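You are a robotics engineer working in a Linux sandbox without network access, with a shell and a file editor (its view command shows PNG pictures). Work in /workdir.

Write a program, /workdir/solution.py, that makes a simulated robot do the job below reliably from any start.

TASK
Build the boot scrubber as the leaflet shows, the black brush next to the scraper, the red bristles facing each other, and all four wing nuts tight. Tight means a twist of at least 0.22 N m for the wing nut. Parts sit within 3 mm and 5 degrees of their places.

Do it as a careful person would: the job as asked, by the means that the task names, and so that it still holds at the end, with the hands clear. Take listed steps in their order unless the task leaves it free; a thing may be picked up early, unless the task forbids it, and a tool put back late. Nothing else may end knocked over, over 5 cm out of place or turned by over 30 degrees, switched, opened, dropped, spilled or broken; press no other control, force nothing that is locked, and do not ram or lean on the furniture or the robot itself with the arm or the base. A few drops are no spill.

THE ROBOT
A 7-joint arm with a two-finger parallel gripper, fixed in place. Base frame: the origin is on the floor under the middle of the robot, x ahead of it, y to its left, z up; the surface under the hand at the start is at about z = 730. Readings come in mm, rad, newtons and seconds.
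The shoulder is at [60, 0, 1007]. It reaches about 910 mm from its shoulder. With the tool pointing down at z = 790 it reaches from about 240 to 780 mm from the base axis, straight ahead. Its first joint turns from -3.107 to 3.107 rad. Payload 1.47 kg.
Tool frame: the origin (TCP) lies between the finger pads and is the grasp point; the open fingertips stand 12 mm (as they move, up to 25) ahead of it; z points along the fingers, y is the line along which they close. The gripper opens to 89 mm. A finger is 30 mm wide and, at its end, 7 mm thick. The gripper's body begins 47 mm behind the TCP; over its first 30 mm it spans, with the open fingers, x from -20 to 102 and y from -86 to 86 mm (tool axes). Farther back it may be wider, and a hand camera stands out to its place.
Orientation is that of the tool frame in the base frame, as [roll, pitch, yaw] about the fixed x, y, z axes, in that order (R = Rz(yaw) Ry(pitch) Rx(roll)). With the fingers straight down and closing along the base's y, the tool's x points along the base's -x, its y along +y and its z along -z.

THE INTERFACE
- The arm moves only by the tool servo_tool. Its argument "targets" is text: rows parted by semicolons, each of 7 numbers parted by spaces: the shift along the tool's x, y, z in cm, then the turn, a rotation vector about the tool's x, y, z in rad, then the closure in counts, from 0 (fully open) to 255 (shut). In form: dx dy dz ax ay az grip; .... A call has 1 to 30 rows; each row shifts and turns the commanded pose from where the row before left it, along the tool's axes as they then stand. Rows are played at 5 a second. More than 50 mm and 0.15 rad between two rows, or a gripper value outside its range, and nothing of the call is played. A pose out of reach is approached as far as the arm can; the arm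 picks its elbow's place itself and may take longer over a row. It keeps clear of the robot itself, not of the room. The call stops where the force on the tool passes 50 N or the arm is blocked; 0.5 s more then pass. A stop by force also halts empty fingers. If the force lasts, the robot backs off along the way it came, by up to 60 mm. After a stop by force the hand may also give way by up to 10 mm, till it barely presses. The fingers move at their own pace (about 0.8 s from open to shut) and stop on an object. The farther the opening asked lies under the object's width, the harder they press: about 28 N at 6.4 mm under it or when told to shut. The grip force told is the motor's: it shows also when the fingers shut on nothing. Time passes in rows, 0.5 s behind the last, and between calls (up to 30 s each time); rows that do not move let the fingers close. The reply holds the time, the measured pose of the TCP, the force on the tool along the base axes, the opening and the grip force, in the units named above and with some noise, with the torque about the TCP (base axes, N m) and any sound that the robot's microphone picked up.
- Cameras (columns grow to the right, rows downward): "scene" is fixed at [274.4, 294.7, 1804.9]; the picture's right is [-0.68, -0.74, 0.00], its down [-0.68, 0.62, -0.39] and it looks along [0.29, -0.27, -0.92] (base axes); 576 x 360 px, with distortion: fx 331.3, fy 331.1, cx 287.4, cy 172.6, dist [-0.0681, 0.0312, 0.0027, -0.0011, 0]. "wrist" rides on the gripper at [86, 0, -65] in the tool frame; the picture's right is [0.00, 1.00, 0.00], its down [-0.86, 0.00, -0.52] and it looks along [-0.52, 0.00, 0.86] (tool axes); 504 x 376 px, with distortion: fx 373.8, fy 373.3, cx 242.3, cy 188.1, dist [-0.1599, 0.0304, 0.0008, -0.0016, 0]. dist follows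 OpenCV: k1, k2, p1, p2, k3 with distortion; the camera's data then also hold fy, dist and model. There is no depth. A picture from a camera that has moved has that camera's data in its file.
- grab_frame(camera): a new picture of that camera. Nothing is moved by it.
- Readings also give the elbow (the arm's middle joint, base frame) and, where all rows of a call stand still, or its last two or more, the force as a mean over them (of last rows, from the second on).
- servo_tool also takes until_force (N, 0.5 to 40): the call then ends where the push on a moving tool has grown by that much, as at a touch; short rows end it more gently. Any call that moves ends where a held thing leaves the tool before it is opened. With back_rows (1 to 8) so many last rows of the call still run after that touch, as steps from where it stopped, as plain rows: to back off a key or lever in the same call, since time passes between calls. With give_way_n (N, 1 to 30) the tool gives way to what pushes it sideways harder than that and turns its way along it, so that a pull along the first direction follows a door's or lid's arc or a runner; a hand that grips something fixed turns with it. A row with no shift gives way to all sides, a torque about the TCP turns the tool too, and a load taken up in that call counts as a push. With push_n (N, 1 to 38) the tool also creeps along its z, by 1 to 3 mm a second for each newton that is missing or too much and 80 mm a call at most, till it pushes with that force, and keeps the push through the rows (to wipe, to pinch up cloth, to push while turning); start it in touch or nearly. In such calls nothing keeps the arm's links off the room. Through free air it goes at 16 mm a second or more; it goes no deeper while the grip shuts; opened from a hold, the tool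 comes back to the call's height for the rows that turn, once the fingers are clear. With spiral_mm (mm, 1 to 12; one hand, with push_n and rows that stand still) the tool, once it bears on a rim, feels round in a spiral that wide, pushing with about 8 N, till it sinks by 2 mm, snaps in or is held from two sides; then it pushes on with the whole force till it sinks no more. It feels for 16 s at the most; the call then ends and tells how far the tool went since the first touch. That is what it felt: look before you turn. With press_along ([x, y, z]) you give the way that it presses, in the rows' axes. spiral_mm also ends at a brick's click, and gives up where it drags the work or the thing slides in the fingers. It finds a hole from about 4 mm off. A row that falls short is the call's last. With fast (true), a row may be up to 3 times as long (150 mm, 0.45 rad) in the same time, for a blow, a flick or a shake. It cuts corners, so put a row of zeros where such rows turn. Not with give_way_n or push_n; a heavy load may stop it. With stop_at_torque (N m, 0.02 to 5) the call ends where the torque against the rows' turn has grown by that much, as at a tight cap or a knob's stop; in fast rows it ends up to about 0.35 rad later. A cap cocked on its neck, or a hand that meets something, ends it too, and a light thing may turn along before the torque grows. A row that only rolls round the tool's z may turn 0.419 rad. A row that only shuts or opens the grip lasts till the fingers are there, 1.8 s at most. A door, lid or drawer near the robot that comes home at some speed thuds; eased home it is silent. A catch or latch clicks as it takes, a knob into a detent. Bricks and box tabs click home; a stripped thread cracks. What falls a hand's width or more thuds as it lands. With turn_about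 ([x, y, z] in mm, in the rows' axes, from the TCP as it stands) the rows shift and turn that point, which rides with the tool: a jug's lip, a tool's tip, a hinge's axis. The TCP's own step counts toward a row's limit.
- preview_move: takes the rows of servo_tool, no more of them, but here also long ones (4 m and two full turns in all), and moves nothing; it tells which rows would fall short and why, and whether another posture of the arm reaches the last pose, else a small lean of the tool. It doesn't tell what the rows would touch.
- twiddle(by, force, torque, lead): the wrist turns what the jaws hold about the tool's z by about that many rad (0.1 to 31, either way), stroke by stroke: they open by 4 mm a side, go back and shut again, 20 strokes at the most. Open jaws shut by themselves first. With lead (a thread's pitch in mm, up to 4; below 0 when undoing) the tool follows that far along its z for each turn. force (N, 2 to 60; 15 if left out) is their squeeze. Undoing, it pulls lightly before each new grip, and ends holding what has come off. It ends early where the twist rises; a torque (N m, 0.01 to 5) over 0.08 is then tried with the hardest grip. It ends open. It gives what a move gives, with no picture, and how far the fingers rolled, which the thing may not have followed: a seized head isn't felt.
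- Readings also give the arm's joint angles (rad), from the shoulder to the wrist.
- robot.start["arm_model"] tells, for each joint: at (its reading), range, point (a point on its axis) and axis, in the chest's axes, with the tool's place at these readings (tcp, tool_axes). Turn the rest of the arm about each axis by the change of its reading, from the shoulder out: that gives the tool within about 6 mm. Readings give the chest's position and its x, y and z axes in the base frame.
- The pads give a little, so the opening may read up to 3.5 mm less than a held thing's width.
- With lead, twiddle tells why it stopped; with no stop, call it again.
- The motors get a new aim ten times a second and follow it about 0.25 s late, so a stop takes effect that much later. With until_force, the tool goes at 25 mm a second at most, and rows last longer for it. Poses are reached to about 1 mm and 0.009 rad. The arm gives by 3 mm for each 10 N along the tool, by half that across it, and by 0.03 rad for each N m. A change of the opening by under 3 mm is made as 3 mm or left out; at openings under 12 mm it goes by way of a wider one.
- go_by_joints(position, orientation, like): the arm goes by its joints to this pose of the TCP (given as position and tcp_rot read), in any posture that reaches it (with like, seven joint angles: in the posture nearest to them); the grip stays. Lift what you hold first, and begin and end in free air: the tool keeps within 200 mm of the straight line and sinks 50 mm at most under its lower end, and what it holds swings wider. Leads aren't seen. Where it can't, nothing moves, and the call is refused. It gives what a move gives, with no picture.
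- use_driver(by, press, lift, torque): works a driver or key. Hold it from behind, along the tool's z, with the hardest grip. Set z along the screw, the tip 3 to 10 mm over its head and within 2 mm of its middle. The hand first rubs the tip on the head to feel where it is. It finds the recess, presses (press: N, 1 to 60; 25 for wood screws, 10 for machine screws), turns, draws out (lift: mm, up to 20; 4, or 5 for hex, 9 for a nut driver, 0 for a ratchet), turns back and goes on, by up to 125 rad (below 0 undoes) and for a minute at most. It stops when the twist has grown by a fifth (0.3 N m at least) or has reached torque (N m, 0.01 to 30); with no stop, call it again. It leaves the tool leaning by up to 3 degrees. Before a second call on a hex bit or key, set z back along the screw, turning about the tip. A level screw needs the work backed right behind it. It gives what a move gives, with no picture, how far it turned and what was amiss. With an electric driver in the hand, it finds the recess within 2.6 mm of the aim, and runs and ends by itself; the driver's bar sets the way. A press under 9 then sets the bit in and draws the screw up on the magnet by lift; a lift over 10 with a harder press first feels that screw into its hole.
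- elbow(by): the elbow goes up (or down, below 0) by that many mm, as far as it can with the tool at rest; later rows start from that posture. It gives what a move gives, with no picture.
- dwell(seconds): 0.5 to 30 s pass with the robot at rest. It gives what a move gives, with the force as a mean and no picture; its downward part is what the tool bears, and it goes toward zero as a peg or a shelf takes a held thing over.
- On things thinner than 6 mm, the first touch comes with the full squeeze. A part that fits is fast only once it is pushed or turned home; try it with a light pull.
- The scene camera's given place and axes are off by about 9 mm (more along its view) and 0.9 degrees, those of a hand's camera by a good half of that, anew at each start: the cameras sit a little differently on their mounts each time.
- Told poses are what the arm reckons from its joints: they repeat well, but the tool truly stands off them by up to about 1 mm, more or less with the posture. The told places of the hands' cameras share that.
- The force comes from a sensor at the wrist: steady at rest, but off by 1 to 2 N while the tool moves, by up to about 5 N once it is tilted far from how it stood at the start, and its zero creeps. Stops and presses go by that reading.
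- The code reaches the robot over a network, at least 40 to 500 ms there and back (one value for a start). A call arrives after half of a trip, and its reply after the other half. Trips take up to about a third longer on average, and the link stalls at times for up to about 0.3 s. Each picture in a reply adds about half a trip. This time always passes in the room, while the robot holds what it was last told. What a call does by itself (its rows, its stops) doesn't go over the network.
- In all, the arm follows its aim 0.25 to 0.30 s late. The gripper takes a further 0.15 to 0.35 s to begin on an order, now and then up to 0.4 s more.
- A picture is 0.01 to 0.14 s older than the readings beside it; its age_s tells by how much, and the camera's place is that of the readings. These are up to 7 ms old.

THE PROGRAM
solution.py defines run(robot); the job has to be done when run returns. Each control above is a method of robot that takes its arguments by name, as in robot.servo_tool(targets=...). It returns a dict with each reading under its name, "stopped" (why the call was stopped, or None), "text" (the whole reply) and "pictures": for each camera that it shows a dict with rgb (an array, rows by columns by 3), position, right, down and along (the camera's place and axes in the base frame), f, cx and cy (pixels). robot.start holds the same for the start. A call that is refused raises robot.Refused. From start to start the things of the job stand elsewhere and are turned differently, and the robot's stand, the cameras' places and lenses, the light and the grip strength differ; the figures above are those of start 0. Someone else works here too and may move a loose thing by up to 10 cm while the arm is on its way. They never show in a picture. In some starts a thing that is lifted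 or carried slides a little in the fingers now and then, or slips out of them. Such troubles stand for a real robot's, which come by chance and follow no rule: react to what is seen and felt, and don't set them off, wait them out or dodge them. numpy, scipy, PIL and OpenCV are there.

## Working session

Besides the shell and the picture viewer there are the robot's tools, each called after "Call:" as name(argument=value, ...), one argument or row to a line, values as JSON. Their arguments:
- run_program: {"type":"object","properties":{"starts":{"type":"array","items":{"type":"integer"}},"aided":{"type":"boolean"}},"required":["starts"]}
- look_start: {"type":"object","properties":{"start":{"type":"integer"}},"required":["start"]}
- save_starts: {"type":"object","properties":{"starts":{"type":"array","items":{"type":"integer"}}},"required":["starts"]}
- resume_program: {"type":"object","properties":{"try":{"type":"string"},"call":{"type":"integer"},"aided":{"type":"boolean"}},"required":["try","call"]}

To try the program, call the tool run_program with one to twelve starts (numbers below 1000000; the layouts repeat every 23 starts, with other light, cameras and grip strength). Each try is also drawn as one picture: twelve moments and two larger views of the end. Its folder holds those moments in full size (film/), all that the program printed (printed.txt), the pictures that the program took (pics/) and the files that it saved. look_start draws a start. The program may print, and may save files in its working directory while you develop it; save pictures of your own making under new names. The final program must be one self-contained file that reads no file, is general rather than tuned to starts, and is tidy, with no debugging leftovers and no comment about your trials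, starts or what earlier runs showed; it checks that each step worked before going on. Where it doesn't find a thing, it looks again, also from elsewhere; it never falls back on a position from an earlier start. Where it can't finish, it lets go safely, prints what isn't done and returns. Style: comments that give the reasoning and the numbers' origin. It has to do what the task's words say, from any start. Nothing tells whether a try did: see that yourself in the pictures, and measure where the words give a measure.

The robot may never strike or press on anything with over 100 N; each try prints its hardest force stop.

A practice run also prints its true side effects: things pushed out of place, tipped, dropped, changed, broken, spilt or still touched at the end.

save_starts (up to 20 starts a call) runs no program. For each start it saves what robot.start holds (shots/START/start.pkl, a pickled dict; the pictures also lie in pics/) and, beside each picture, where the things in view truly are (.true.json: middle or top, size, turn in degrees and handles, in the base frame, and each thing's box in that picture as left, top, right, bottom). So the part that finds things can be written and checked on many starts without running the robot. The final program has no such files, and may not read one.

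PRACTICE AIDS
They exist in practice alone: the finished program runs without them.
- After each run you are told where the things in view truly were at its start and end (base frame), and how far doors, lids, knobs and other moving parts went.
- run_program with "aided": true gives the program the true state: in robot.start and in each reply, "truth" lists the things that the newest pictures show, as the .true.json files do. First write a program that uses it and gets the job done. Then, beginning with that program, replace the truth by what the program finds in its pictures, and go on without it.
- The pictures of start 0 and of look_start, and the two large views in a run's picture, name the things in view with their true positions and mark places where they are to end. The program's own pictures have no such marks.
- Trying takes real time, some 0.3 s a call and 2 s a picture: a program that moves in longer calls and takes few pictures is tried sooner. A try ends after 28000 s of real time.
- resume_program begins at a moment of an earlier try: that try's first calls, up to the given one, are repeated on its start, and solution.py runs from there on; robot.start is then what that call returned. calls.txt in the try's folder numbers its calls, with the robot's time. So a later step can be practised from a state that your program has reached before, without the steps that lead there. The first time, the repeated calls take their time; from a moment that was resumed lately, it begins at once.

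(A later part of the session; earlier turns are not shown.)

```bash
cd /workdir/dev; cat p6*.py; cat harness.py build.py
```

```text
# ----------------------------------------------------------------------------------------
# Choosing grasps. The hand always comes and goes from above, so a map of heights tells
# whether there is room for it.
# ----------------------------------------------------------------------------------------
RELEASE = 9.0    # mm by which the fingers open to let go
SPARE = 4.0    # mm of reach that a plan leaves for later corrections
WRIST_RADIUS = 55.0
FINGER_POINTS = [np.vstack([PADS[s].points[::2], BLADES[s].points[::2], KNUCKLES[s].points, skin(LINKS[s], 5), skin(ELBOWS[s], 5)])
                 for s in (0, 1)]
BODY_POINTS = np.vstack([skin(solid, 11) for solid in GRIPPER_BODY])
PAD_FACE = np.array([(x, 0, z) for x in np.linspace(-15, 15, 31) for z in np.linspace(-40, 0, 41)])


def finger_points(tool, opening):
    return np.vstack([carry(frame, points) for frame, points in zip(finger_frames(tool, opening), FINGER_POINTS)])


class Relief:
    CORNER, SHAPE = np.array([150.0, -850.0]), (950, 1700)    # one cell a millimetre

    def __init__(self, bodies, floor):
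        self.heights, self.widened = np.full(self.SHAPE, floor, np.float32), {}
        for solid, T in bodies:
            corners = carry(T, solid.corners)[:, :2] - self.CORNER
            low, high = (np.clip(c, 0, self.SHAPE).astype(int) for c in (corners.min(0), corners.max(0) + 2))
            cells = np.stack(np.meshgrid(np.arange(low[0], high[0]), np.arange(low[1], high[1]), indexing="ij"), -1)
            planes = solid.planes @ inverse(T)
            slope = np.where(abs(planes[:, 2]) < 1e-6, 1e-6, planes[:, 2])
            z = -((cells + self.CORNER) @ planes[:, :2].T + planes[:, 3]) / slope
            top, bottom = z[..., slope > 0].min(-1), z[..., slope < 0].max(-1)
            patch = self.heights[low[0]:high[0], low[1]:high[1]]
            np.maximum(patch, np.where(top > bottom, top, floor), out=patch)

    def under(self, points, margin):
        """The greatest height within `margin` mm of each point."""
        if margin not in self.widened:
            shape = cv2.MORPH_ELLIPSE if margin < 10 else cv2.MORPH_RECT
            self.widened[margin] = cv2.dilate(self.heights, cv2.getStructuringElement(shape, (2 * margin + 1,) * 2))
        i, j = np.clip(points[..., :2] - self.CORNER + 0.5, 0, np.array(self.SHAPE) - 1).astype(int).T
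        return self.widened[margin][i, j].T

    def room(self, points, margin):
        return (points[:, 2] - self.under(points, margin)).min()

    def hand_room(self, tool, opening):
        """How far the hand could sink before its fingers touch, or its body comes within 5 mm of anything."""
        return min(self.room(finger_points(tool, opening), 2), self.room(carry(tool, BODY_POINTS), 6) - 5)


# A way to hold a part: the tool's pose, the part's width there, and the opening to arrive with. With a
# `grounded` one the fingertips feel for the ground to get enough of the part. A `rough` one may shift the
# part as it closes, and is only good for laying it elsewhere.
Grasp = namedtuple("Grasp", "tool width opening cost grounded rough", defaults=(False, False))
# A grasp, and where the part is taken with it: its place in the scrubber, or a spot to be put down at.
Plan = namedtuple("Plan", "grasp goal final")


def pinch(frame, yaw, tilt, width, low, high, roll=0, back=0):
    """The tool's pose that closes along the frame's y, with the pads centred on its heights from low to high."""
    hand = turn(X, roll) @ pointing(yaw, tilt)
    faces = np.vstack([carry(hand, PAD_FACE + s * (width / 2 + 8) * Y) for s in (-1, 1)])
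    bottom = faces[:, 2].min()
    x = faces[faces[:, 2] - bottom <= high - low, 0].mean()
    y = np.tan(np.radians(roll)) * (bottom + (high - low) / 2)
    return frame @ shift(-x, y, low - bottom) @ hand @ shift(back, 0, -fingertip(width))


def lean_of(part):
    """Degrees from standing as it is built in; a tube may stand on either end."""
    lean = degrees_between(part.T[:3, 2], Z)
    return min(lean, 180 - lean) if part.kind is TUBE else lean


def stood_up(part):
    """The pose of a part after it has righted itself."""
    axis = part.T[:3, 2]
    return pose(part.middle, rotation_of(swing(axis, Z * np.sign(axis[2]))) @ part.T[:3, :3]) @ pose(-part.kind.middle)


def level_frame(point, across):
    return pose(point) @ turn(Z, np.degrees(np.arctan2(-across[0], across[1])))


def grasps_of_long_part(part, ground):
    # Middle and width across, the heights for the fingertips, the highest that the pads can press on, and
    # the farthest grip from the middle.
    y, width, lows, high, farthest = {
        BROWN: (0, 40, (6, 11.5), 20, 54), BLACK: (0, 40, (6, 11.5), 20, 54), SCRAPER: (0, 4, (25, 32), 44, 18),
        SIDE: (13.5, 57, (12, 18), 31, 72), STRIP: (0, 28, (-3,), 3, 54)}[part.kind]
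    grounded = part.kind is STRIP and part.T[2, 3] - ground < 5
    for offset, yaw, tilt in itertools.product(range(-farthest, farthest + 1, 18), (0, 180), range(-30, 31, 5)):
        frame, cost = part.T @ shift(offset, y), abs(tilt) + 0.4 * abs(offset) + 0.8 * max(0, abs(offset) - 36)
        for room, extra in ((18, 0), (10, 15)):
            if abs(tilt) <= (5 if part.kind is STRIP else 30):
                for low in lows:
                    yield Grasp(pinch(frame, yaw, tilt, width, 0 if grounded else low, high), width, width + room,
                                cost + extra + 5 * (low - lows[0]), grounded)
            if part.kind is STRIP and tilt == 0 and not grounded:
                # Beside a built-in side brush there is only room for a hand that leans away from it.
                for roll in (-11, -8, -5, 5, 8, 11):
                    low = -3 - 0.45 * abs(roll)
                    yield Grasp(pinch(frame, yaw, 0, width, low, 3 - low, roll), width, width + room, cost + extra + 4 * abs(roll))
        if part.kind in (BROWN, BLACK) and tilt % 10 == 0 and abs(offset) <= 36:
            # Beyond the reach of an upright hand, it leans sideways and takes the brush by its edges.
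            for roll in (-32, -26, -20, -14, -8, 8, 14, 20, 26, 32):
                yield Grasp(pinch(frame, yaw, tilt, 44, 2.5, 30, roll), 44, 70, 100 + cost + 2 * abs(roll), rough=True)


def grasps_of_tube(part, ground):
    if lean_of(part) < 45:
        frame = part.T if part.T[2, 2] > 0 else part.T @ TUBE.twins[1]
        for yaw, tilt, room in itertools.product(range(0, 360, 15), (0, 10, 20), (18, 10)):
            yield Grasp(pinch(frame @ turn(Z, yaw - heading(frame)), 0, tilt, 20, 20, 36), 20, 20 + room, tilt + 18 - room)
    else:
        axis = part.T[:3, 2]
        for way, tilt, room in itertools.product((-1, 1), (-25, -20, -15, 0, 20), (18, 10)):
            # The end towards the camera will be its top, and is held so that the fingers stay off the ground then.
            frame = level_frame(part.middle + 5 * way * axis, np.cross(Z, way * axis))
            yield Grasp(pinch(frame, 0, tilt, 20, -8, 2), 20, 20 + room, abs(tilt + 22) + 18 - room)
    yield from rough_grasps(part, ground)


def grasps_of_nut(part, ground):
    if lean_of(part) < 25:
        # Flat on both wings, just above the boss.
        for yaw, tilt in itertools.product((0, 180), (0, 3, -3, 6, -6, 9, -9)):
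            yield Grasp(pinch(part.T, yaw, tilt, 3, 11.5, 20), 3, 18, 2 * abs(tilt))
    tips = carry(part.T, WING_TIPS)
    span = tips[1] - tips[0]
    if abs(span[2]) < 22 and lean_of(part) > 25:
        # From wing tip to wing tip. One of them lies on the ground, so the pads' whole edge has to.
        width, depth = np.hypot(*span[:2]) + 1, tips[:, 2].min() - tips[:, 2].mean() - 5
        for yaw, skew, back, room in itertools.product((0, 180), (0, -10, 10), (9, 0, -9), (12, 7)):
            frame = level_frame(tips.mean(0), span) @ turn(Z, skew)
            yield Grasp(pinch(frame, yaw, 0, width, depth, 5, back=back), width, width + room,
                        30 + 2 * abs(skew) + 12 - room + (9 - back) / 2, grounded=True)
    yield from rough_grasps(part, ground)


def rough_grasps(part, ground):
    """Any level pinch that gets a small part out of a tight place."""
    points = carry(part.T, part.kind.filling + part.kind.middle)
    flattest = part.T[:3, 2] if abs(part.T[2, 2]) < 0.7 else part.T[:3, 0]
    bottom, top = max(points[:, 2].min(), ground) + 1.5, points[:, 2].max()
    for yaw, skew in itertools.product((0, 90, 180, 270), (0, -15, 15, -30, 30)):
        frame = level_frame(part.middle * (1, 1, 0), flattest) @ turn(Z, yaw + skew)
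        x, y, z = carry(inverse(frame), points).T
        for back, low in itertools.product((0, -8, 8, -13, 13), np.arange(bottom, top - 5, 3.5)[:5]):
            beside, pressed = y[(abs(x - back) < 17) & (z > low - 2)], y[(abs(x - back) < 13) & (z > low + 2.5)]
            if len(pressed) > 0.2 * len(points) and np.ptp(pressed) > np.ptp(beside) - 3:
                width, middle = np.ptp(pressed) + 1, (pressed.min() + pressed.max()) / 2
                tool = frame @ shift(back, middle, low + fingertip(width)) @ pointing(0)
                yield Grasp(tool, width, width + 12, 100 + abs(skew) + abs(back) + 3 * (low - bottom), rough=True)


class Planner:
    # How far a part may be let go above its seat: the rest of its way is guided.
    DROP = {BROWN: 5.5, BLACK: 5.5, SCRAPER: 3, TUBE: 16, SIDE: 6, STRIP: 6, NUT: 2}

    def __init__(self, scene, kinematics, part, tool):
        self.scene, self.kinematics, self.part, self.tool = scene, kinematics, part, tool
        floor = scene.base[2, 3] + TABLE_TOP
        bodies = scene.standing(but=part) + [(solid, scene.base) for solid in FLAT_FIXTURES + [LEAFLET]]
        self.others, self.everything = Relief(bodies, floor), Relief(bodies + part.bodies, floor)

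    def reachable(self, tool, spare=SPARE):
        joints = self.kinematics.solve(tool, spare=spare)
        return joints is not None and self.others.room(self.kinematics.forward(joints)[1][5:], 45) > WRIST_RADIUS

    def grasps(self, rough):
        """The ways in which the hand can get at the part, cheapest first."""
        part, found = self.part, []
        source = {TUBE: grasps_of_tube, NUT: grasps_of_nut}.get(part.kind, grasps_of_long_part)
        for grasp in source(part, self.scene.ground(part.middle)):
            if grasp.rough and not rough and part.kind.small:
                break
            if grasp.rough != rough or self.kinematics.stretch(grasp.tool) > STRETCH - SPARE:
                continue
            room = min(self.everything.hand_room(grasp.tool, grasp.opening), self.others.hand_room(grasp.tool, grasp.width))
            if grasp.grounded and -6.5 < room < 1:
                grasp = grasp._replace(tool=shift(z=-room) @ grasp.tool)
                if not self.gets_enough(grasp):
                    continue
            elif room < 1:
                continue
            else:
                grasp = grasp._replace(grounded=False)
            narrow = self.everything.room(finger_points(grasp.tool, grasp.opening), 5) < -2
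            found.append(grasp._replace(cost=grasp.cost + 25 * narrow))
        found.sort(key=lambda grasp: grasp.cost + self.detour(grasp.tool))
        return list(itertools.islice((grasp for grasp in found if self.reachable(grasp.tool)), 40))

    def detour(self, tool):
        """Keeps the choice from flitting between grasps that are about as good as each other."""
        angle = np.degrees(np.linalg.norm(step_between(self.tool, tool)[3:]))
        return min(angle, 12) + angle / 30

    def gets_enough(self, grasp):
        """Whether the pads of a grounded grasp reach down to the edges that they are to press on."""
        edges = WING_TIPS if self.part.kind is NUT else [(0, y, -1) for y in (-14, 14)]
        return carry(inverse(grasp.tool) @ self.part.T, edges)[:, 2].max() < fingertip(grasp.width) + 2.5

    def drop(self, tool, width):
        """How far above its seat a part has to be let go for the hand to have room."""
        return max(0, -min(self.others.hand_room(tool, width), self.others.hand_room(tool, width + RELEASE)))

    def can_build_in(self, held, width, goal, spare=SPARE):
        tool = goal @ inverse(held)
        if degrees_between(tool[:3, 2], -Z) > 35 or self.kinematics.stretch(tool) > STRETCH - spare:
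            return False
        hover = shift(z=self.scene.base[2, 3] + ENTRY[self.part.kind] + 15 - goal[2, 3]) @ tool
        return (self.drop(tool, width) <= self.DROP[self.part.kind] + (SPARE - spare) / 2
                and self.reachable(tool, spare) and self.reachable(hover, spare))

    def ways_in(self, held, width, seats):
        """The poses at its seats which the part can be given when it is held so, handiest first."""
        kind = self.part.kind
        spins = [turn(Z, angle) for angle in range(0, 360, 15)] if kind.small else [AS_IS]
        goals = [seat @ spin @ twin for seat in seats for spin in spins for twin in kind.twins[:1 if kind is NUT else 2]]
        goals.sort(key=lambda goal: self.awkwardness(goal @ inverse(held)))
        return (goal for goal in goals if self.can_build_in(held, width, goal))

    def awkwardness(self, tool):
        """Degrees by which the camera is turned from pointing away from the robot."""
        return degrees_between(tool[:3, 0] * (1, 1, 0), (tool[:3, 3] - self.kinematics.shoulder) * (1, 1, 0))

    def free_spots(self):
        """A few level places with room all round, near the robot and within the board's width."""
        spots = carry(self.scene.base, [(x, y, 0) for x in range(-300, -120, 15) for y in range(-300, 301, 20)])
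        spots[:, 2] = [self.scene.ground(spot) for spot in spots]
        reach = 40 if self.part.kind.small else int(self.part.kind.radius) + 12
        level = self.others.under(spots, reach) < spots[:, 2] + 1
        level &= [all(self.scene.ground(spot + 0.8 * reach * way) == spot[2] for way in (X, -X, Y, -Y)) for spot in spots]
        handy = self.part.middle * (0, 0.7, 0) + 480 * X
        return sorted(spots[level], key=lambda spot: np.linalg.norm((spot - handy)[:2]))[:30:6]

    def ways_down(self, held, width, spots, leans):
        """Poses on the spots in which the held part can be put down, leaning by one of the given angles."""
        kind, current = self.part.kind, self.part.T
        up = -Z if kind is TUBE and (held[0, 2] < 0 if lean_of(self.part) > 45 else current[2, 2] < 0) else Z
        righting = swing(current[:3, :3] @ up, Z)
        if lean_of(self.part) > 150:    # on its head: over about the line of closing, so that the camera rises
            righting = np.linalg.norm(righting) * (current @ inverse(held))[:3, 1]
        for lean, spot in itertools.product(leans, spots):
            rotation = pose(rotation=rotation_of(righting - unit(righting) * np.radians(lean)) @ current[:3, :3])
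            goals = []
            for yaw in range(0, 360, 20):
                goal = turn(Z, yaw) @ rotation
                corners = carry(goal, kind.corners)
                goals.append(pose(spot - (*carry(goal, kind.middle)[:2], corners[:, 2].min())) @ goal)
            for goal in sorted(goals, key=lambda goal: self.awkwardness(goal @ inverse(held))):
                tool = goal @ inverse(held)
                if self.drop(tool, width) < 1.5 and self.reachable(tool) and self.reachable(shift(z=120) @ tool):
                    yield goal

    def leans(self, rough):
        """The leans to put the part down at: the first ones leave it standing, the last only lay it elsewhere."""
        lean = lean_of(self.part)
        if not self.part.kind.small or lean < 25:
            return [(0,), (lean,)]
        if lean > 150:
            return [(lean - 60, lean - 45, lean - 30)]
        # A nut stands up by itself from 45 degrees, a tube from 29.
        return [(lean,)] if rough else [(15, 20, 25) if self.part.kind is NUT else (0, 5), (lean,)]

    def plan(self, seats):
        """Straight into a seat if that can be done, else by way of a free spot; None if the part can't be got at."""
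        grasps = self.grasps(rough=False)
        for grasp in grasps if lean_of(self.part) < 25 else []:
            for goal in self.ways_in(inverse(grasp.tool) @ self.part.T, grasp.width, seats):
                return Plan(grasp, goal, True)
        spots = self.free_spots()
        for rough in (False, True):
            grasps = self.grasps(rough) if rough else grasps
            for leans, grasp in itertools.product(self.leans(rough), grasps[:8]):
                for goal in self.ways_down(inverse(grasp.tool) @ self.part.T, grasp.width, spots, leans):
                    return Plan(grasp, goal, False)
        return None

# ---- development harness ----
import pickle, time, traceback
np.set_printoptions(precision=1, suppress=True, linewidth=200)
LOG = {'n': 0, 'f': None, 'arm': None, 't0': time.time()}
def log(*a):
    if LOG['f'] is None: LOG['f'] = open('log.txt', 'w')
    arm = LOG['arm']
    print('%6.1f' % (arm.clock if arm else 0), *[round(float(x), 2) if isinstance(x, (float, np.floating)) else x for x in a], file=LOG['f'], flush=True)
def keep(view):
    LOG['n'] += 1; view.n = LOG['n']
    pickle.dump(dict(picture=LOG['pic'], opening=view.opening, mount=view.mount, balance=LOG['arm'].balance if LOG['arm'] else np.ones(3), truth=LOG['truth']), open('v%03d.pkl' % LOG['n'], 'wb'))
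    view.truth = LOG['truth']
def note(view, parts, held=False):
    pickle.dump([(p.kind.name, p.T, held) for p in parts], open('n%03d.pkl' % view.n, 'wb'))
def desc(p):
    t = np.degrees(np.arccos(np.clip(p.T[2, 2], -1, 1)))
    return f"{p.kind.name} {p.middle.round(1)} yaw {heading(p.T):.0f} tilt {t:.0f} xz {np.degrees(np.arcsin(np.clip(p.T[2, 0], -1, 1))):.0f}"
def true_of(p, view):
    L = [t for t in (view.truth or []) if p.kind.name in t['name']]
    if not L: return ''
    t = min(L, key=lambda t: np.linalg.norm(t['centre'] - p.middle))
    return f"| true {t['centre']} yaw {t['yaw']} tilt {t['tilt']}"
def six(step): return np.r_[step[:3], np.degrees(step[3:])].round(1)
class Spy:
    def __init__(s, robot):
        s.robot = robot; s.start = robot.start; s.Refused = robot.Refused; s.n = 0
        if STATE:
            s.n = STATE['call']; s.start = dict(STATE['start']); s.start.update({k: v for k, v in STATE['last'].items()}); LOG['call'] = s.n
        LOG['start'] = {k: v for k, v in s.start.items() if k not in ('pictures', 'truth')}; LOG['last'] = LOG['start']
    def __getattr__(s, name):
        def call(**k):
            r = getattr(s.robot, name)(**k)
            s.n += 1; LOG['call'] = s.n
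            if name == 'grab_frame': LOG['pic'] = r['pictures'][k['camera']]; LOG['truth'] = r.get('truth')
            else:
                LOG['last'] = {a: r[a] for a in ('position', 'tcp_rot', 'joint angles', 'grip_width', 'wrist_force', 'wrist_torque', 'gripper_force', 'stopped', 'clock')}
                extra = [l for l in r['text'].split('\n') if l.split(':')[0] in ('sound', 'heard', 'the tool went since the first touch') or 'thud' in l or 'crack' in l]
                with open('trace.txt', 'a') as f:
                    print(s.n, r['clock'], name, k['targets'].count(';') + 1 if 'targets' in k else '', {a: b for a, b in k.items() if a not in ('targets', 'like', 'position', 'orientation')}, r['position'], 'f', r['wrist_force'], 't', r['wrist_torque'], 'w', r['grip_width'], r['gripper_force'], 'q', np.round(r['joint angles'], 2).tolist(), (r['stopped'] or '')[:70], extra, file=f)
                if extra and 'touch' not in extra[0]: log('SOUND', extra)
            return r
        return call
def attitude(T): return 'yaw %.0f tilt %.0f roll %.0f' % (heading(T), np.degrees(np.arcsin(T[2, 0])), np.degrees(np.arcsin(T[2, 1])))
STATE = None
def checkpoint(job):
    a, S = job.arm, job.scene
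    pickle.dump(dict(call=LOG['call'], n=LOG['n'], start=LOG['start'], last=LOG['last'], base=S.base, safe=job.safe_height,
                     parts=[dict(p.__dict__, kind=p.kind.name) for p in S.parts], arm={k: getattr(a, k) for k in ('mount', 'balance', 'offsets', 'closure', 'aim')}), open('s%03d.pkl' % LOG['call'], 'wb'))
def restore(job):
    if not STATE: return
    job.arm.__dict__.update(STATE['arm']); job.scene = Scene(STATE['base']); job.safe_height = STATE['safe']; LOG['n'] = STATE['n']
    for d in STATE['parts']:
        p = Part(None, None); p.__dict__.update(d); p.kind = next(k for k in KINDS if k.name == d['kind']); job.scene.parts.append(p)
    pickle.dump((job.arm.mount, job.arm.balance, job.scene.base), open('calibration.pkl', 'wb'))
def log_hand(job, view, held):
    H = job.held if held is None else held; p = Part(job.part.kind, view.tool @ H); note(view, [p], True)
    d = six(np.r_[(H - job.held)[:3, 3], vector_of(H[:3, :3] @ job.held[:3, :3].T)])
    log('   in hand', view.n, 'DOUBT' * (held is None), d[[0, 2, 4]], np.array(view.rating).round(2).tolist(), 'w', job.arm.opening, desc(p), true_of(p, view))
OVER = False
def overtighten(job, idle):
    global OVER
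    if not OVER or sum(p.kind is NUT and p.built_in for p in job.scene.parts) != 3: return
    OVER = False; arm = job.arm
    for _ in range(12):
        if arm.joints[6] > 2.9: break
        arm.rows(rolling(0.05) + [STILL] * 2); log('     over', arm.joints[6], (idle - arm.torque) @ arm.tool[:3, 2], 'w', arm.opening, arm.squeeze)
"""build.py final | dev [RUN CALL] [FILE]"""
import sys,glob,re,base64
mode=sys.argv[1]; a=sys.argv[2:]
src='\n\n'.join(open(f).read().strip('\n')+'\n' for f in sorted(glob.glob('/workdir/dev/p[0-9]_*.py')))
if mode=='final':
    src='\n'.join(l for l in src.split('\n') if not l.rstrip().endswith('#DEV'))
else:
    src+=open('/workdir/dev/harness.py').read()
    if len(a)>=2:
        r,s=a[0].split('_'); src+="import base64\nSTATE = pickle.loads(base64.b64decode(%r))\n"%base64.b64encode(open(f'/workdir/runs/{r}_start{s}/s{int(a[1]):03d}.pkl','rb').read()); a=a[2:]
    if a: src+='\n'+open(a[0]).read()
compile(src,'solution','exec')
open('/workdir/solution.py','w').write(src); print(len(src.split('\n')),'lines')
```

```bash
cd /workdir/dev; cat p7*.py
```

```text
# ----------------------------------------------------------------------------------------
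# The job
# ----------------------------------------------------------------------------------------
THREAD_START = 80.0    # a nut slides down its stud this far before the thread takes it
PITCH = 1.25    # M8
TIGHT = 0.34    # N m: well over the 0.22 asked for, whatever the sensor's noise of about 0.02
# A nut is turned like a key: the fingers stand 13 mm apart round its wings, clear of the 8 mm stud, so the
# wings have 0.35 rad of play each way. Opened to 47 mm the fingers pass round the wings' 39.
KEY_SLOT, KEY_PLAY, KEY_FREE = 13.0, 0.35, 47.0
# The leaflet's steps: the kind of part, and its seats in the base's frame.
STEPS = [
    (BROWN, [shift(x) @ turn(Z, 90) for x in POCKETS_X[:0:-1]]),
    (BLACK, [shift(POCKETS_X[0]) @ turn(Z, 90)]),
    (SCRAPER, [shift(SLOT_X) @ turn(Z, 90)]),
    (TUBE, [shift(x, y) for x, y in STUDS]),
    (SIDE, [shift(12, y, BRUSH_SEAT) @ turn(Z, 180 if y > 0 else 0) for y in STUDS_Y]),
    (STRIP, [shift(12, y, STRIP_SEAT) for y in STUDS_Y]),
    (NUT, [shift(x, y, THREAD_START) for x, y in STUDS]),
]
# The height of each long part in its middle, where it is pressed home.
TOPS = {BROWN: 38.0, BLACK: 38.0, SCRAPER: 44.0, SIDE: 34.0, STRIP: 3.0}
HAND_CORNERS = np.vstack([solid.corners for solid in GRIPPER_BODY] + [box((-15, 15), (-52, 52), (0, 24)).corners])


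class Hand:
    """Moving about over the kit, and looking at it."""

    def __init__(self, robot):
        self.arm = Arm(robot)
        self.kinematics = self.arm.kinematics
        # Over the tallest thing, a nut on its stud (101 mm), with 12 mm to spare.
        self.safe_height = ROUGH_PLATE_HEIGHT + 113
        # What is in the fingers, its pose in the tool frame, its width there, and the pose it was taken from.
        self.part = self.held = self.width = self.origin = None

    def lowest(self, tool):
        points = HAND_CORNERS if self.part is None else np.vstack([HAND_CORNERS, carry(self.held, self.part.kind.corners)])
        return carry(tool, points)[:, 2].min()

    def raised(self, tool, height):
        """The pose from which all of the hand and its load is above `height`, drawn in as far as the reach needs."""
        tool = shift(z=max(0, height - self.lowest(tool))) @ tool
        inward = pose(2 * unit((self.kinematics.shoulder - tool[:3, 3]) * (1, 1, 0)))
        while self.kinematics.stretch(tool) > STRETCH - 9 and tool[0, 3] > 300:
            tool = inward @ tool
        return tool

    def rise(self, height=None):
        goal = self.raised(self.arm.target, height or self.safe_height)
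        if goal[2, 3] > self.arm.target[2, 3] + 1:
            self.arm.move(goal)

    def way_is_clear(self, first, last):
        for joints in np.linspace(first, last, 16):
            tool, points, _ = self.kinematics.forward(joints)
            if min(self.lowest(tool), points[5:, 2].min() - WRIST_RADIUS) < self.safe_height - 6:
                return False
        return True

    def cross_to(self, goal):
        """Up, and over everything to above the goal."""
        arm, solve = self.arm, self.kinematics.solve
        posture = solve(goal)
        for extra in (0, 20, 45, 80, 130) if posture is not None else ():
            start, end = (self.raised(T, self.safe_height + extra) for T in (arm.target, goal))
            first, last = solve(start, arm.joints), solve(end, posture)
            first = arm.joints if first is None else first
            if last is None or not self.way_is_clear(first, last):
                continue
            self.rise(self.safe_height + extra)
            if abs(last - first).max() < 0.3:
                return arm.move(end)
            # A long swing that is refused may still be made in parts.
            if arm.swing_to(end, last) or all(arm.swing_to(self.kinematics.forward(joints)[0], joints)
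                                              for joints in np.linspace(first, last, 4)[1:]):
                return
        raise Trouble("no clear way was found")

    def look_at(self, point, distance, turned=0, tilts=(25, 31, 15, 40, 5)):
        """A picture with the point in its middle; `turned` is the camera's bearing, from pointing away from the robot."""
        bearing = np.degrees(np.arctan2(point[1], point[0] - self.kinematics.shoulder[0]))
        for more, aside, tilt in itertools.product((0, 30, 60), (turned, turned / 2, 0, 35, -35), tilts):
            tool = pointing(bearing + aside, tilt)
            tool = placed(tool, point - carry(tool @ self.arm.mount, (distance + more) * Z))
            if self.lowest(tool) > self.safe_height - 4 and self.kinematics.solve(tool) is not None:
                self.cross_to(tool)
                return self.arm.picture()
        return None


class Job(Hand):
    def __init__(self, robot):
        super().__init__(robot)
        LOG['arm'] = self.arm  #DEV
        self.scene = None

    # -- Finding the base and the parts --

    def find_base(self):
        arm = self.arm
        for x, y in ((640, 0), (640, 220), (640, -220), (480, 0), (480, 250), (480, -250)):
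            arm.set_opening(FULLY_OPEN)
            views = [self.look_at(np.array([x, y, ROUGH_PLATE_HEIGHT]), 370, tilts=(31,))]
            arm.balance = colour_balance(views[0])
            views[0].set_balance(arm.balance)
            for base in plates_in(views[0])[:2]:
                # From several sides and with several openings, so that camera and base can be told apart.
                for turned, opening in ((100, 40), (-100, FULLY_OPEN), (-30, 15)):
                    arm.set_opening(opening)
                    views.append(self.look_at(base[:3, 3], 290, turned, tilts=(10, 20)))
                arm.mount, base = calibrate(views, base)
                value, _ = contrast([PLATE_OUTLINE], base, views, [finger_bodies(v.tool, v.opening) for v in views])
                log('base', base[:3, 3], heading(base), value, 'mount', six(step_between(STATED_MOUNT, arm.mount)))  #DEV
                if value > 0.65:
                    self.scene, self.safe_height = Scene(base), base[2, 3] + 113
                    pickle.dump((arm.mount, arm.balance, base), open('calibration.pkl', 'wb'))  #DEV
                    return views
        raise Trouble("the base was not found")

    def take_in(self, views, least=CONVINCING):
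        self.scene.forget_what_has_gone(views)
        known = list(self.scene.parts)  #DEV
        self.scene.search(views, least)
        for p in self.scene.parts:  #DEV
            if p not in known: log('   found', desc(p), p.value, true_of(p, views[-1]))  #DEV
        note(views[-1], self.scene.parts)  #DEV

    def look_over(self, x, y, distance=340, turned=0):
        """A picture of a place given in the base's frame."""
        self.arm.set_opening(FULLY_OPEN)
        return self.look_at(carry(self.scene.base, (x, y, BOARD_TOP)), distance, turned, tilts=(31, 40, 20, 10, 0))

    def survey(self, earlier):
        views = [self.look_over(x, y) for x, y in ((50, 280), (-170, 280), (-170, -280), (50, -280))]
        self.take_in(earlier + [view for view in views if view])

    def search_for(self, kind):
        """Look round where it was last seen, then all over the table, and again from other sides."""
        grid = [(x, y) for y in (-280, 0, 280, 430, -430) for x in (50, -150, -300)]
        last = self.scene.last_seen.get(kind)
        if last is not None:
            last = carry(inverse(self.scene.base), last)[:2]
            grid = [last] + sorted(grid, key=lambda spot: np.linalg.norm(spot - last))
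        earlier = []
        for turned, least in ((0, CONVINCING), (70, 0.6), (-70, STILL_THERE)):
            for x, y in grid:
                view = self.look_over(x, y, 300, turned)
                if view:
                    earlier = earlier[-1:] + [view]
                    self.take_in(earlier, least)
                if self.scene.loose(kind):
                    return
        raise GiveUp(f"no loose {kind.name} was found")

    # -- Taking a part --

    def close_in(self, part, seats):
        """Bring the open fingers over a part, look at it from there, and return the plan that still holds."""
        arm, scene, views = self.arm, self.scene, []
        if part.kind.small or part.tries > 1:
            arm.set_opening(FULLY_OPEN)
            views = [view for view in [self.look_at(part.middle, 245, (-60, 0, 60)[part.tries % 3])] if view]
        for _ in range(5):
            if views:
                if not scene.confirm(part, views[-2:]):
                    log('   not confirmed', views[-1].n, desc(part), part.value, true_of(part, views[-1])); note(views[-1], [part])  #DEV
                    scene.forget(part)
                    self.take_in(views[-1:])
                    raise Trouble("it is not where it was")
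                log('   seen', views[-1].n, desc(part), part.value, true_of(part, views[-1]))  #DEV
                self.take_in(views[-1:])
            planner = Planner(scene, self.kinematics, part, arm.target)
            plan = planner.plan(seats)
            if plan is None:
                raise Trouble("the hand cannot get at it")
            grasp = plan.grasp
            above = self.raised(grasp.tool, carry(part.T, part.kind.corners)[:, 2].max() + 15)
            arm.set_opening(grasp.opening)
            off = step_between(arm.target, above)
            if views and np.linalg.norm(off[:3]) < 15 and np.linalg.norm(off[3:]) < 0.4:
                if np.linalg.norm(off * (1, 1, 0, 30, 30, 30)) > 3:
                    arm.move(above)
                log('   plan', 'final' if plan.final else 'stage', attitude(grasp.tool), 'w', grasp.width, grasp.opening, 'cost', grasp.cost, 'grounded' * grasp.grounded, 'rough' * grasp.rough, '->', plan.goal[:3, 3], attitude(plan.goal @ inverse(part.T) @ grasp.tool))  #DEV
                return planner, plan
            self.cross_to(above)
            arm.move(above)
            views.append(arm.picture())
        raise Trouble("its pose would not settle")

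    def take(self, part, grasp):
        arm = self.arm
        if abs(arm.opening - grasp.opening) > 3:
            arm.grip(grasp.opening)
        if arm.feel(shift(z=5 if grasp.grounded else 0) @ grasp.tool, 6, 5) and arm.tool[2, 3] > grasp.tool[2, 3] + 3:
            raise Trouble("the fingers met something")
        if grasp.grounded:
            arm.feel(shift(z=-5) @ grasp.tool, 3)
        arm.grip(0)
        log('   grip', arm.opening, 'off', six(step_between(grasp.tool, arm.tool))[:3], 'f', arm.force)  #DEV
        if arm.opening < 1.5 or abs(arm.opening - grasp.width) > (20 if grasp.rough else 2 if grasp.width < 5 else 3.5):
            raise Trouble(f"the fingers closed to {arm.opening:.0f} mm")
        # Closing centres the part between the pads; in the other two directions it stays where it was.
        held = inverse(grasp.tool) @ part.T
        held[:3, 3] -= step_between(grasp.tool, arm.tool)[:3] * (1, 0, 1)
        if not part.kind.small:    # pads that lean on a long part roll it about half way square to themselves
            middle = pose(carry(held, part.kind.middle))
            held = middle @ pose(rotation=rotation_of(swing(held[:3, 1], Y * np.sign(held[1, 1])) / 2)) @ inverse(middle) @ held
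        self.part, self.held, self.width, self.origin = part, held, arm.opening, part.T

    def measure_in_hand(self):
        """Follow a slide of the held part; False if the picture leaves its pose in doubt."""
        if self.arm.opening < self.width - min(8, self.width / 2):
            raise Trouble("it slipped in the fingers")
        view = self.arm.picture()
        held = pose_in_hand(self.part.kind, self.held, view)
        log_hand(self, view, held)  #DEV
        if held is not None:
            self.held = held
        return held is not None

    def let_go(self):
        self.part.T = self.arm.tool @ self.held
        self.arm.grip(self.arm.opening + RELEASE)
        self.part = None

    # -- Putting it down, or building it in --

    def put_down(self, goal):
        arm, part = self.arm, self.part
        self.cross_to(goal @ inverse(self.held))
        self.measure_in_hand()
        tool = goal @ inverse(self.held)
        arm.move(shift(z=22) @ tool)
        if not arm.feel(shift(z=4) @ tool, 4, 4):
            arm.feel(shift(z=-8) @ tool, 3)
        log('   put down dz', arm.tool[2, 3] - tool[2, 3], arm.stopped is not None)  #DEV
        self.let_go()
        self.rise()
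        if part.kind.small and lean_of(part) < 35:
            part.T = (self.scene.resting_poses(part.kind, stood_up(part)) + [part.T])[0]

    def enter(self, seated, way):
        """Lower the part from over its seat till it is guided. `seated` is the tool's pose at the end, `way` mm under that."""
        arm, kind = self.arm, self.part.kind
        over, inside = shift(z=way + 3) @ seated, shift(z=way - 4.5) @ seated
        if arm.feel(over, 5, 5):
            log('   early touch at', arm.tool[2, 3] - seated[2, 3] - way)  #DEV
            return False
        if not arm.feel(inside, 3) or arm.tool[2, 3] < inside[2, 3] + 1.5:
            return True
        log('   touch at', arm.tool[2, 3] - seated[2, 3] - way, 'f', arm.force, 't', arm.torque * 100)  #DEV
        if kind in (SIDE, STRIP):
            return False    # pressed on one stud, it would pivot in the fingers
        down = arm.tool[:3, :3].T @ -Z
        arm.rows([STILL] * 2, push_n=8, spiral_mm=4, press_along=down.round(4).tolist())
        log('   spiral to', (arm.tool - seated)[:3, 3], 'way', way, arm.stopped)  #DEV
        return arm.tool[2, 3] < inside[2, 3] + 2

    def build_in(self, planner, goal):
        """Lower the held part into a seat, and return its pose there."""
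        arm, kind = self.arm, self.part.kind
        way = self.scene.base[2, 3] + ENTRY[kind] - carry(goal, kind.corners)[:, 2].min()
        for dx, dy in ((0, 0), (0, 0), (1.3, 0), (-1.3, 0), (0, 1.3), (0, -1.3)):
            self.cross_to(shift(z=way) @ goal @ inverse(self.held))
            if not self.measure_in_hand() and dx or not planner.can_build_in(self.held, self.width, goal, spare=0):
                break
            seated = shift(dx, dy) @ goal @ inverse(self.held)
            arm.move(shift(z=way + 15) @ seated)
            if self.enter(seated, way):
                drop = planner.drop(seated, self.width)
                if arm.tool[2, 3] > seated[2, 3] + drop + 2:
                    arm.feel(shift(z=seated[2, 3] + drop + 1 - arm.target[2, 3]) @ arm.target, 14, 4)
                log('   lowered', (arm.tool - seated)[:3, 3], 'drop', drop, 'f', arm.force, 'stopped' * bool(arm.stopped))  #DEV
                return goal
        raise Trouble("it would not go in")

    def press_on(self, point):
        """Press with shut fingers on a point from above; by how much higher the touch came (None without one)."""
        arm = self.arm
        self.rise(point[2] + 14)
        tool = arm.target
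        tip = np.r_[carry(tool, fingertip(0) * Z)[:2], finger_points(tool, 0)[:, 2].min()]
        tool = self.raised(pose(point - tip) @ tool, 0)
        arm.rows([0] + arm.steps_to(shift(z=12) @ tool, 30))
        return arm.tool[2, 3] - tool[2, 3] if arm.feel(shift(z=-8) @ tool, 10, 2.5) else None

    def is_seated(self, part, goal):
        """Whether a part that was let go sits in its place: a long one is pressed home and felt, a tube is looked at."""
        kind = part.kind
        if kind is TUBE:
            self.rise()
            for turned in (0, 70, -70):
                view = self.look_at(carry(goal, kind.middle), 230, turned) if turned else self.arm.picture()
                blockers = view and self.scene.blockers(kind, goal, [view], part)
                T = view and fit(kind.features, goal, [view], blockers, FLAT / (8, 8, 1, 1, 1, 8), pose(goal[:3, 3]), (2, 0.6))
                log('   seated?', view and (view.n, contrast(kind.features, T, [view], blockers), (T - goal)[:3, 3]))  #DEV
                if view and contrast(kind.features, T, [view], blockers)[0] > 0.4 and np.linalg.norm((T - goal)[:3, 3]) < 3:
                    return True
            return False
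        # A part on two studs may hang askew; pressing on either end frees it.
        for along in (0, 40, -40, 0) if kind in (SIDE, STRIP) else (0,):
            excess = self.press_on(carry(goal, (along, 0, TOPS[kind])))
            log('   pressed', along, excess, 'f', self.arm.force)  #DEV
            if excess is None or excess < -2:
                return False
            if along == 0 and excess < 2:
                return True
        return False

    # -- Turning the nuts --

    def key_pose(self, tool, nut):
        """The tool's pose nearest to `tool` that holds a nut's wings, as upright over the stud as the reach allows."""
        wings = nut.T[:3, 3] + 16.5 * Z
        away = unit((wings - self.kinematics.shoulder) * (1, 1, 0))
        for lean in np.radians(np.arange(0, 12, 0.5)):
            rotation = rotation_of(swing(tool[:3, 2], unit(away * np.tan(lean) - Z))) @ tool[:3, :3]
            key = pose(wings, rotation) @ shift(z=4 - fingertip(KEY_SLOT))
            if self.kinematics.stretch(key) < STRETCH - SPARE:
                break
        return key

    def tighten(self, idle_torque):
        """Turn on in small steps till the twist, measured at rest, is enough. False if the wrist's travel ends first."""
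        arm, twist = self.arm, 0.0
        while arm.joints[6] < 2.8:
            step = 0.1 if twist < 0.05 else np.clip((TIGHT + 0.04 - twist) / 4, 0.02, 0.07)
            if not arm.rows(rolling(step) + [STILL] * 2):
                raise Trouble(f"turning was stopped ({arm.stopped})")
            twist = (idle_torque - arm.torque) @ arm.tool[:3, 2]
            log('     twist', arm.joints[6], twist, 'w', arm.opening, arm.squeeze)  #DEV
            if twist >= TIGHT:
                return True
        return False

    def turn_nut(self, nut):
        """With the open fingers round a nut, turn it down and tight in half turns."""
        arm, idle_torque, turned = self.arm, self.arm.torque, 0.0
        seat = self.scene.base[2, 3] + NUT_SEAT
        # The thread is 5.6 turns long. Each stroke ends at 1.6 rad of the last joint, which leaves 1.2 to tighten with.
        for _ in range(18):
            back = rolling(-np.pi - KEY_PLAY * (turned > 0)) if arm.joints[6] > 1.0 else []
            arm.rows([KEY_FREE] * bool(back) + arm.steps_to(self.key_pose(arm.target, nut), 5, eased=False) + back + [KEY_SLOT])
            start = arm.joints[6]
            free = arm.rows(rolling(1.6 - start), stop_at_torque=0.1)
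            log('     stroke', start, arm.joints[6], 'turned', turned, 'f', arm.force, 'tz', arm.torque[2] * 100, 'w', arm.opening, 'stopped' * (not free))  #DEV
            tight = not free and self.tighten(idle_torque)
            advance = max(0.0, arm.joints[6] - start - KEY_PLAY)
            turned += advance
            nut.T = nut.T @ shift(z=max(seat - nut.T[2, 3], -PITCH * advance / (2 * np.pi))) @ turn(Z, -np.degrees(advance))
            if tight:
                log('   tight after', turned, 'z', nut.T[2, 3] - seat)  #DEV
                overtighten(self, idle_torque)  #DEV
                arm.rows(rolling(-KEY_PLAY) + [KEY_FREE])
                nut.T = placed(turn(Z, heading(arm.tool)), nut.T[:3, 3])
                return True
        arm.grip(KEY_FREE)
        return False

    def try_nut_again(self, nut):
        """Its neighbour on the strip may have drawn the stack down since it was tightened."""
        arm = self.arm
        keys = [self.key_pose(pointing(heading(nut.T) + half), nut) for half in (0, 180)]
        key = min(keys, key=lambda T: abs(self.kinematics.solve(T)[6] + 0.6))
        arm.set_opening(KEY_FREE)
        self.cross_to(key)
        if arm.feel(key, 6, 5) and arm.tool[2, 3] > key[2, 3] + 3:
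            raise Trouble("the fingers met something")
        return self.turn_nut(nut)

    # -- The steps in their order --

    def attempt(self, kind, seats):
        """One go at bringing a part nearer to being built in."""
        arm, scene = self.arm, self.scene
        if not scene.loose(kind):
            self.search_for(kind)
        # What stands goes first, and what is near the robot before what lies behind it.
        part = min(scene.loose(kind), key=lambda p: (p.tries, lean_of(p) > 35, np.linalg.norm(p.middle[:2])))
        log('fetch', desc(part), 'call', LOG['call'])  #DEV
        part.tries += 1
        planner, plan = self.close_in(part, seats)
        self.take(part, plan.grasp)
        if not plan.final:
            self.put_down(plan.goal)
            part.tries = 0
            return
        goal = self.build_in(planner, plan.goal)
        self.let_go()
        if kind is NUT:
            part.T = goal
            part.built_in = self.turn_nut(part)
        elif self.is_seated(part, goal):
            part.T, part.built_in = goal, True
        if not part.built_in:
            raise Trouble("it does not sit in its place")

    def empty(self, kind, seats):
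        filled = [part.middle for part in self.scene.parts if part.kind is kind and part.built_in]
        seats = [self.scene.base @ seat for seat in seats]
        return [seat for seat in seats if all(np.linalg.norm((carry(seat, kind.middle) - middle)[:2]) > 20 for middle in filled)]

    def lay_aside(self):
        """Put the held part down on a free spot, or else back. The scraper only stands where it came from."""
        part = self.part
        self.rise()
        part.T = self.arm.tool @ self.held
        planner = Planner(self.scene, self.kinematics, part, self.arm.target)
        spots = [] if part.kind is SCRAPER else planner.free_spots()
        goals = (goal for leans in planner.leans(False) for goal in planner.ways_down(self.held, self.width, spots, leans))
        self.put_down(next(goals, self.origin))

    def recover(self):
        """Free the hand after a step has gone wrong."""
        arm = self.arm
        for _ in range(3):
            try:
                if self.part is not None:
                    arm.grip(0)
                    if arm.opening > 1.5:
                        return self.lay_aside()
                    self.part.T = arm.tool @ self.held
                    self.scene.forget(self.part)
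                    self.part = None
                if arm.closure == 255:
                    arm.grip(arm.opening + RELEASE)
                return self.rise()
            except Trouble as trouble:
                log('TROUBLE in recover', trouble)  #DEV
                arm.rows(arm.steps_to(shift(z=15) @ arm.target, 10))
        if self.part is not None:
            arm.feel(shift(z=-200) @ arm.target, 4, 4)
            self.let_go()

    def persist(self, is_done, action, tries, failure):
        """Repeat an action, clearing up after each mishap, till its aim is reached."""
        for _ in range(tries):
            if is_done():
                return
            if self.scene: checkpoint(self)  #DEV
            try:
                action()
            except Trouble as trouble:
                log('TROUBLE', trouble)  #DEV
                self.recover()
        if not is_done():
            raise GiveUp(failure)

    def build(self):
        self.persist(lambda: self.scene, lambda: self.survey(self.find_base()), 3, "the base was not found")
        for kind, seats in STEPS:
            self.persist(lambda: not self.empty(kind, seats), lambda: self.attempt(kind, self.empty(kind, seats)),
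                         7 * len(seats) + 5, f"a {kind.name} could not be built in")
        nuts = [part for part in self.scene.parts if part.kind is NUT]
        self.persist(lambda: not nuts, lambda: self.try_nut_again(nuts[-1]) and nuts.pop(), 8, "a wing nut is not tight")


def run(robot):
    robot = Spy(robot)  #DEV
    job = Job(robot)
    restore(job)  #DEV
    try:
        job.build()
        print("The boot scrubber is built, and its four wing nuts are tight.")
    except (GiveUp, robot.Refused) as reason:
        built = [part.kind for part in job.scene.parts if part.built_in] if job.scene else []
        left = [f"{kind.count - built.count(kind)} x {kind.name}" for kind, _ in STEPS if built.count(kind) < kind.count]
        print(f"Not finished: {reason}. Not built in: {', '.join(left) or 'nothing'}.")
    finally:  #DEV
        log('end', time.time() - LOG['t0'])  #DEV
    job.recover()
    job.arm.rows(job.arm.steps_to(job.raised(job.arm.target, job.safe_height + 60), 45))
```

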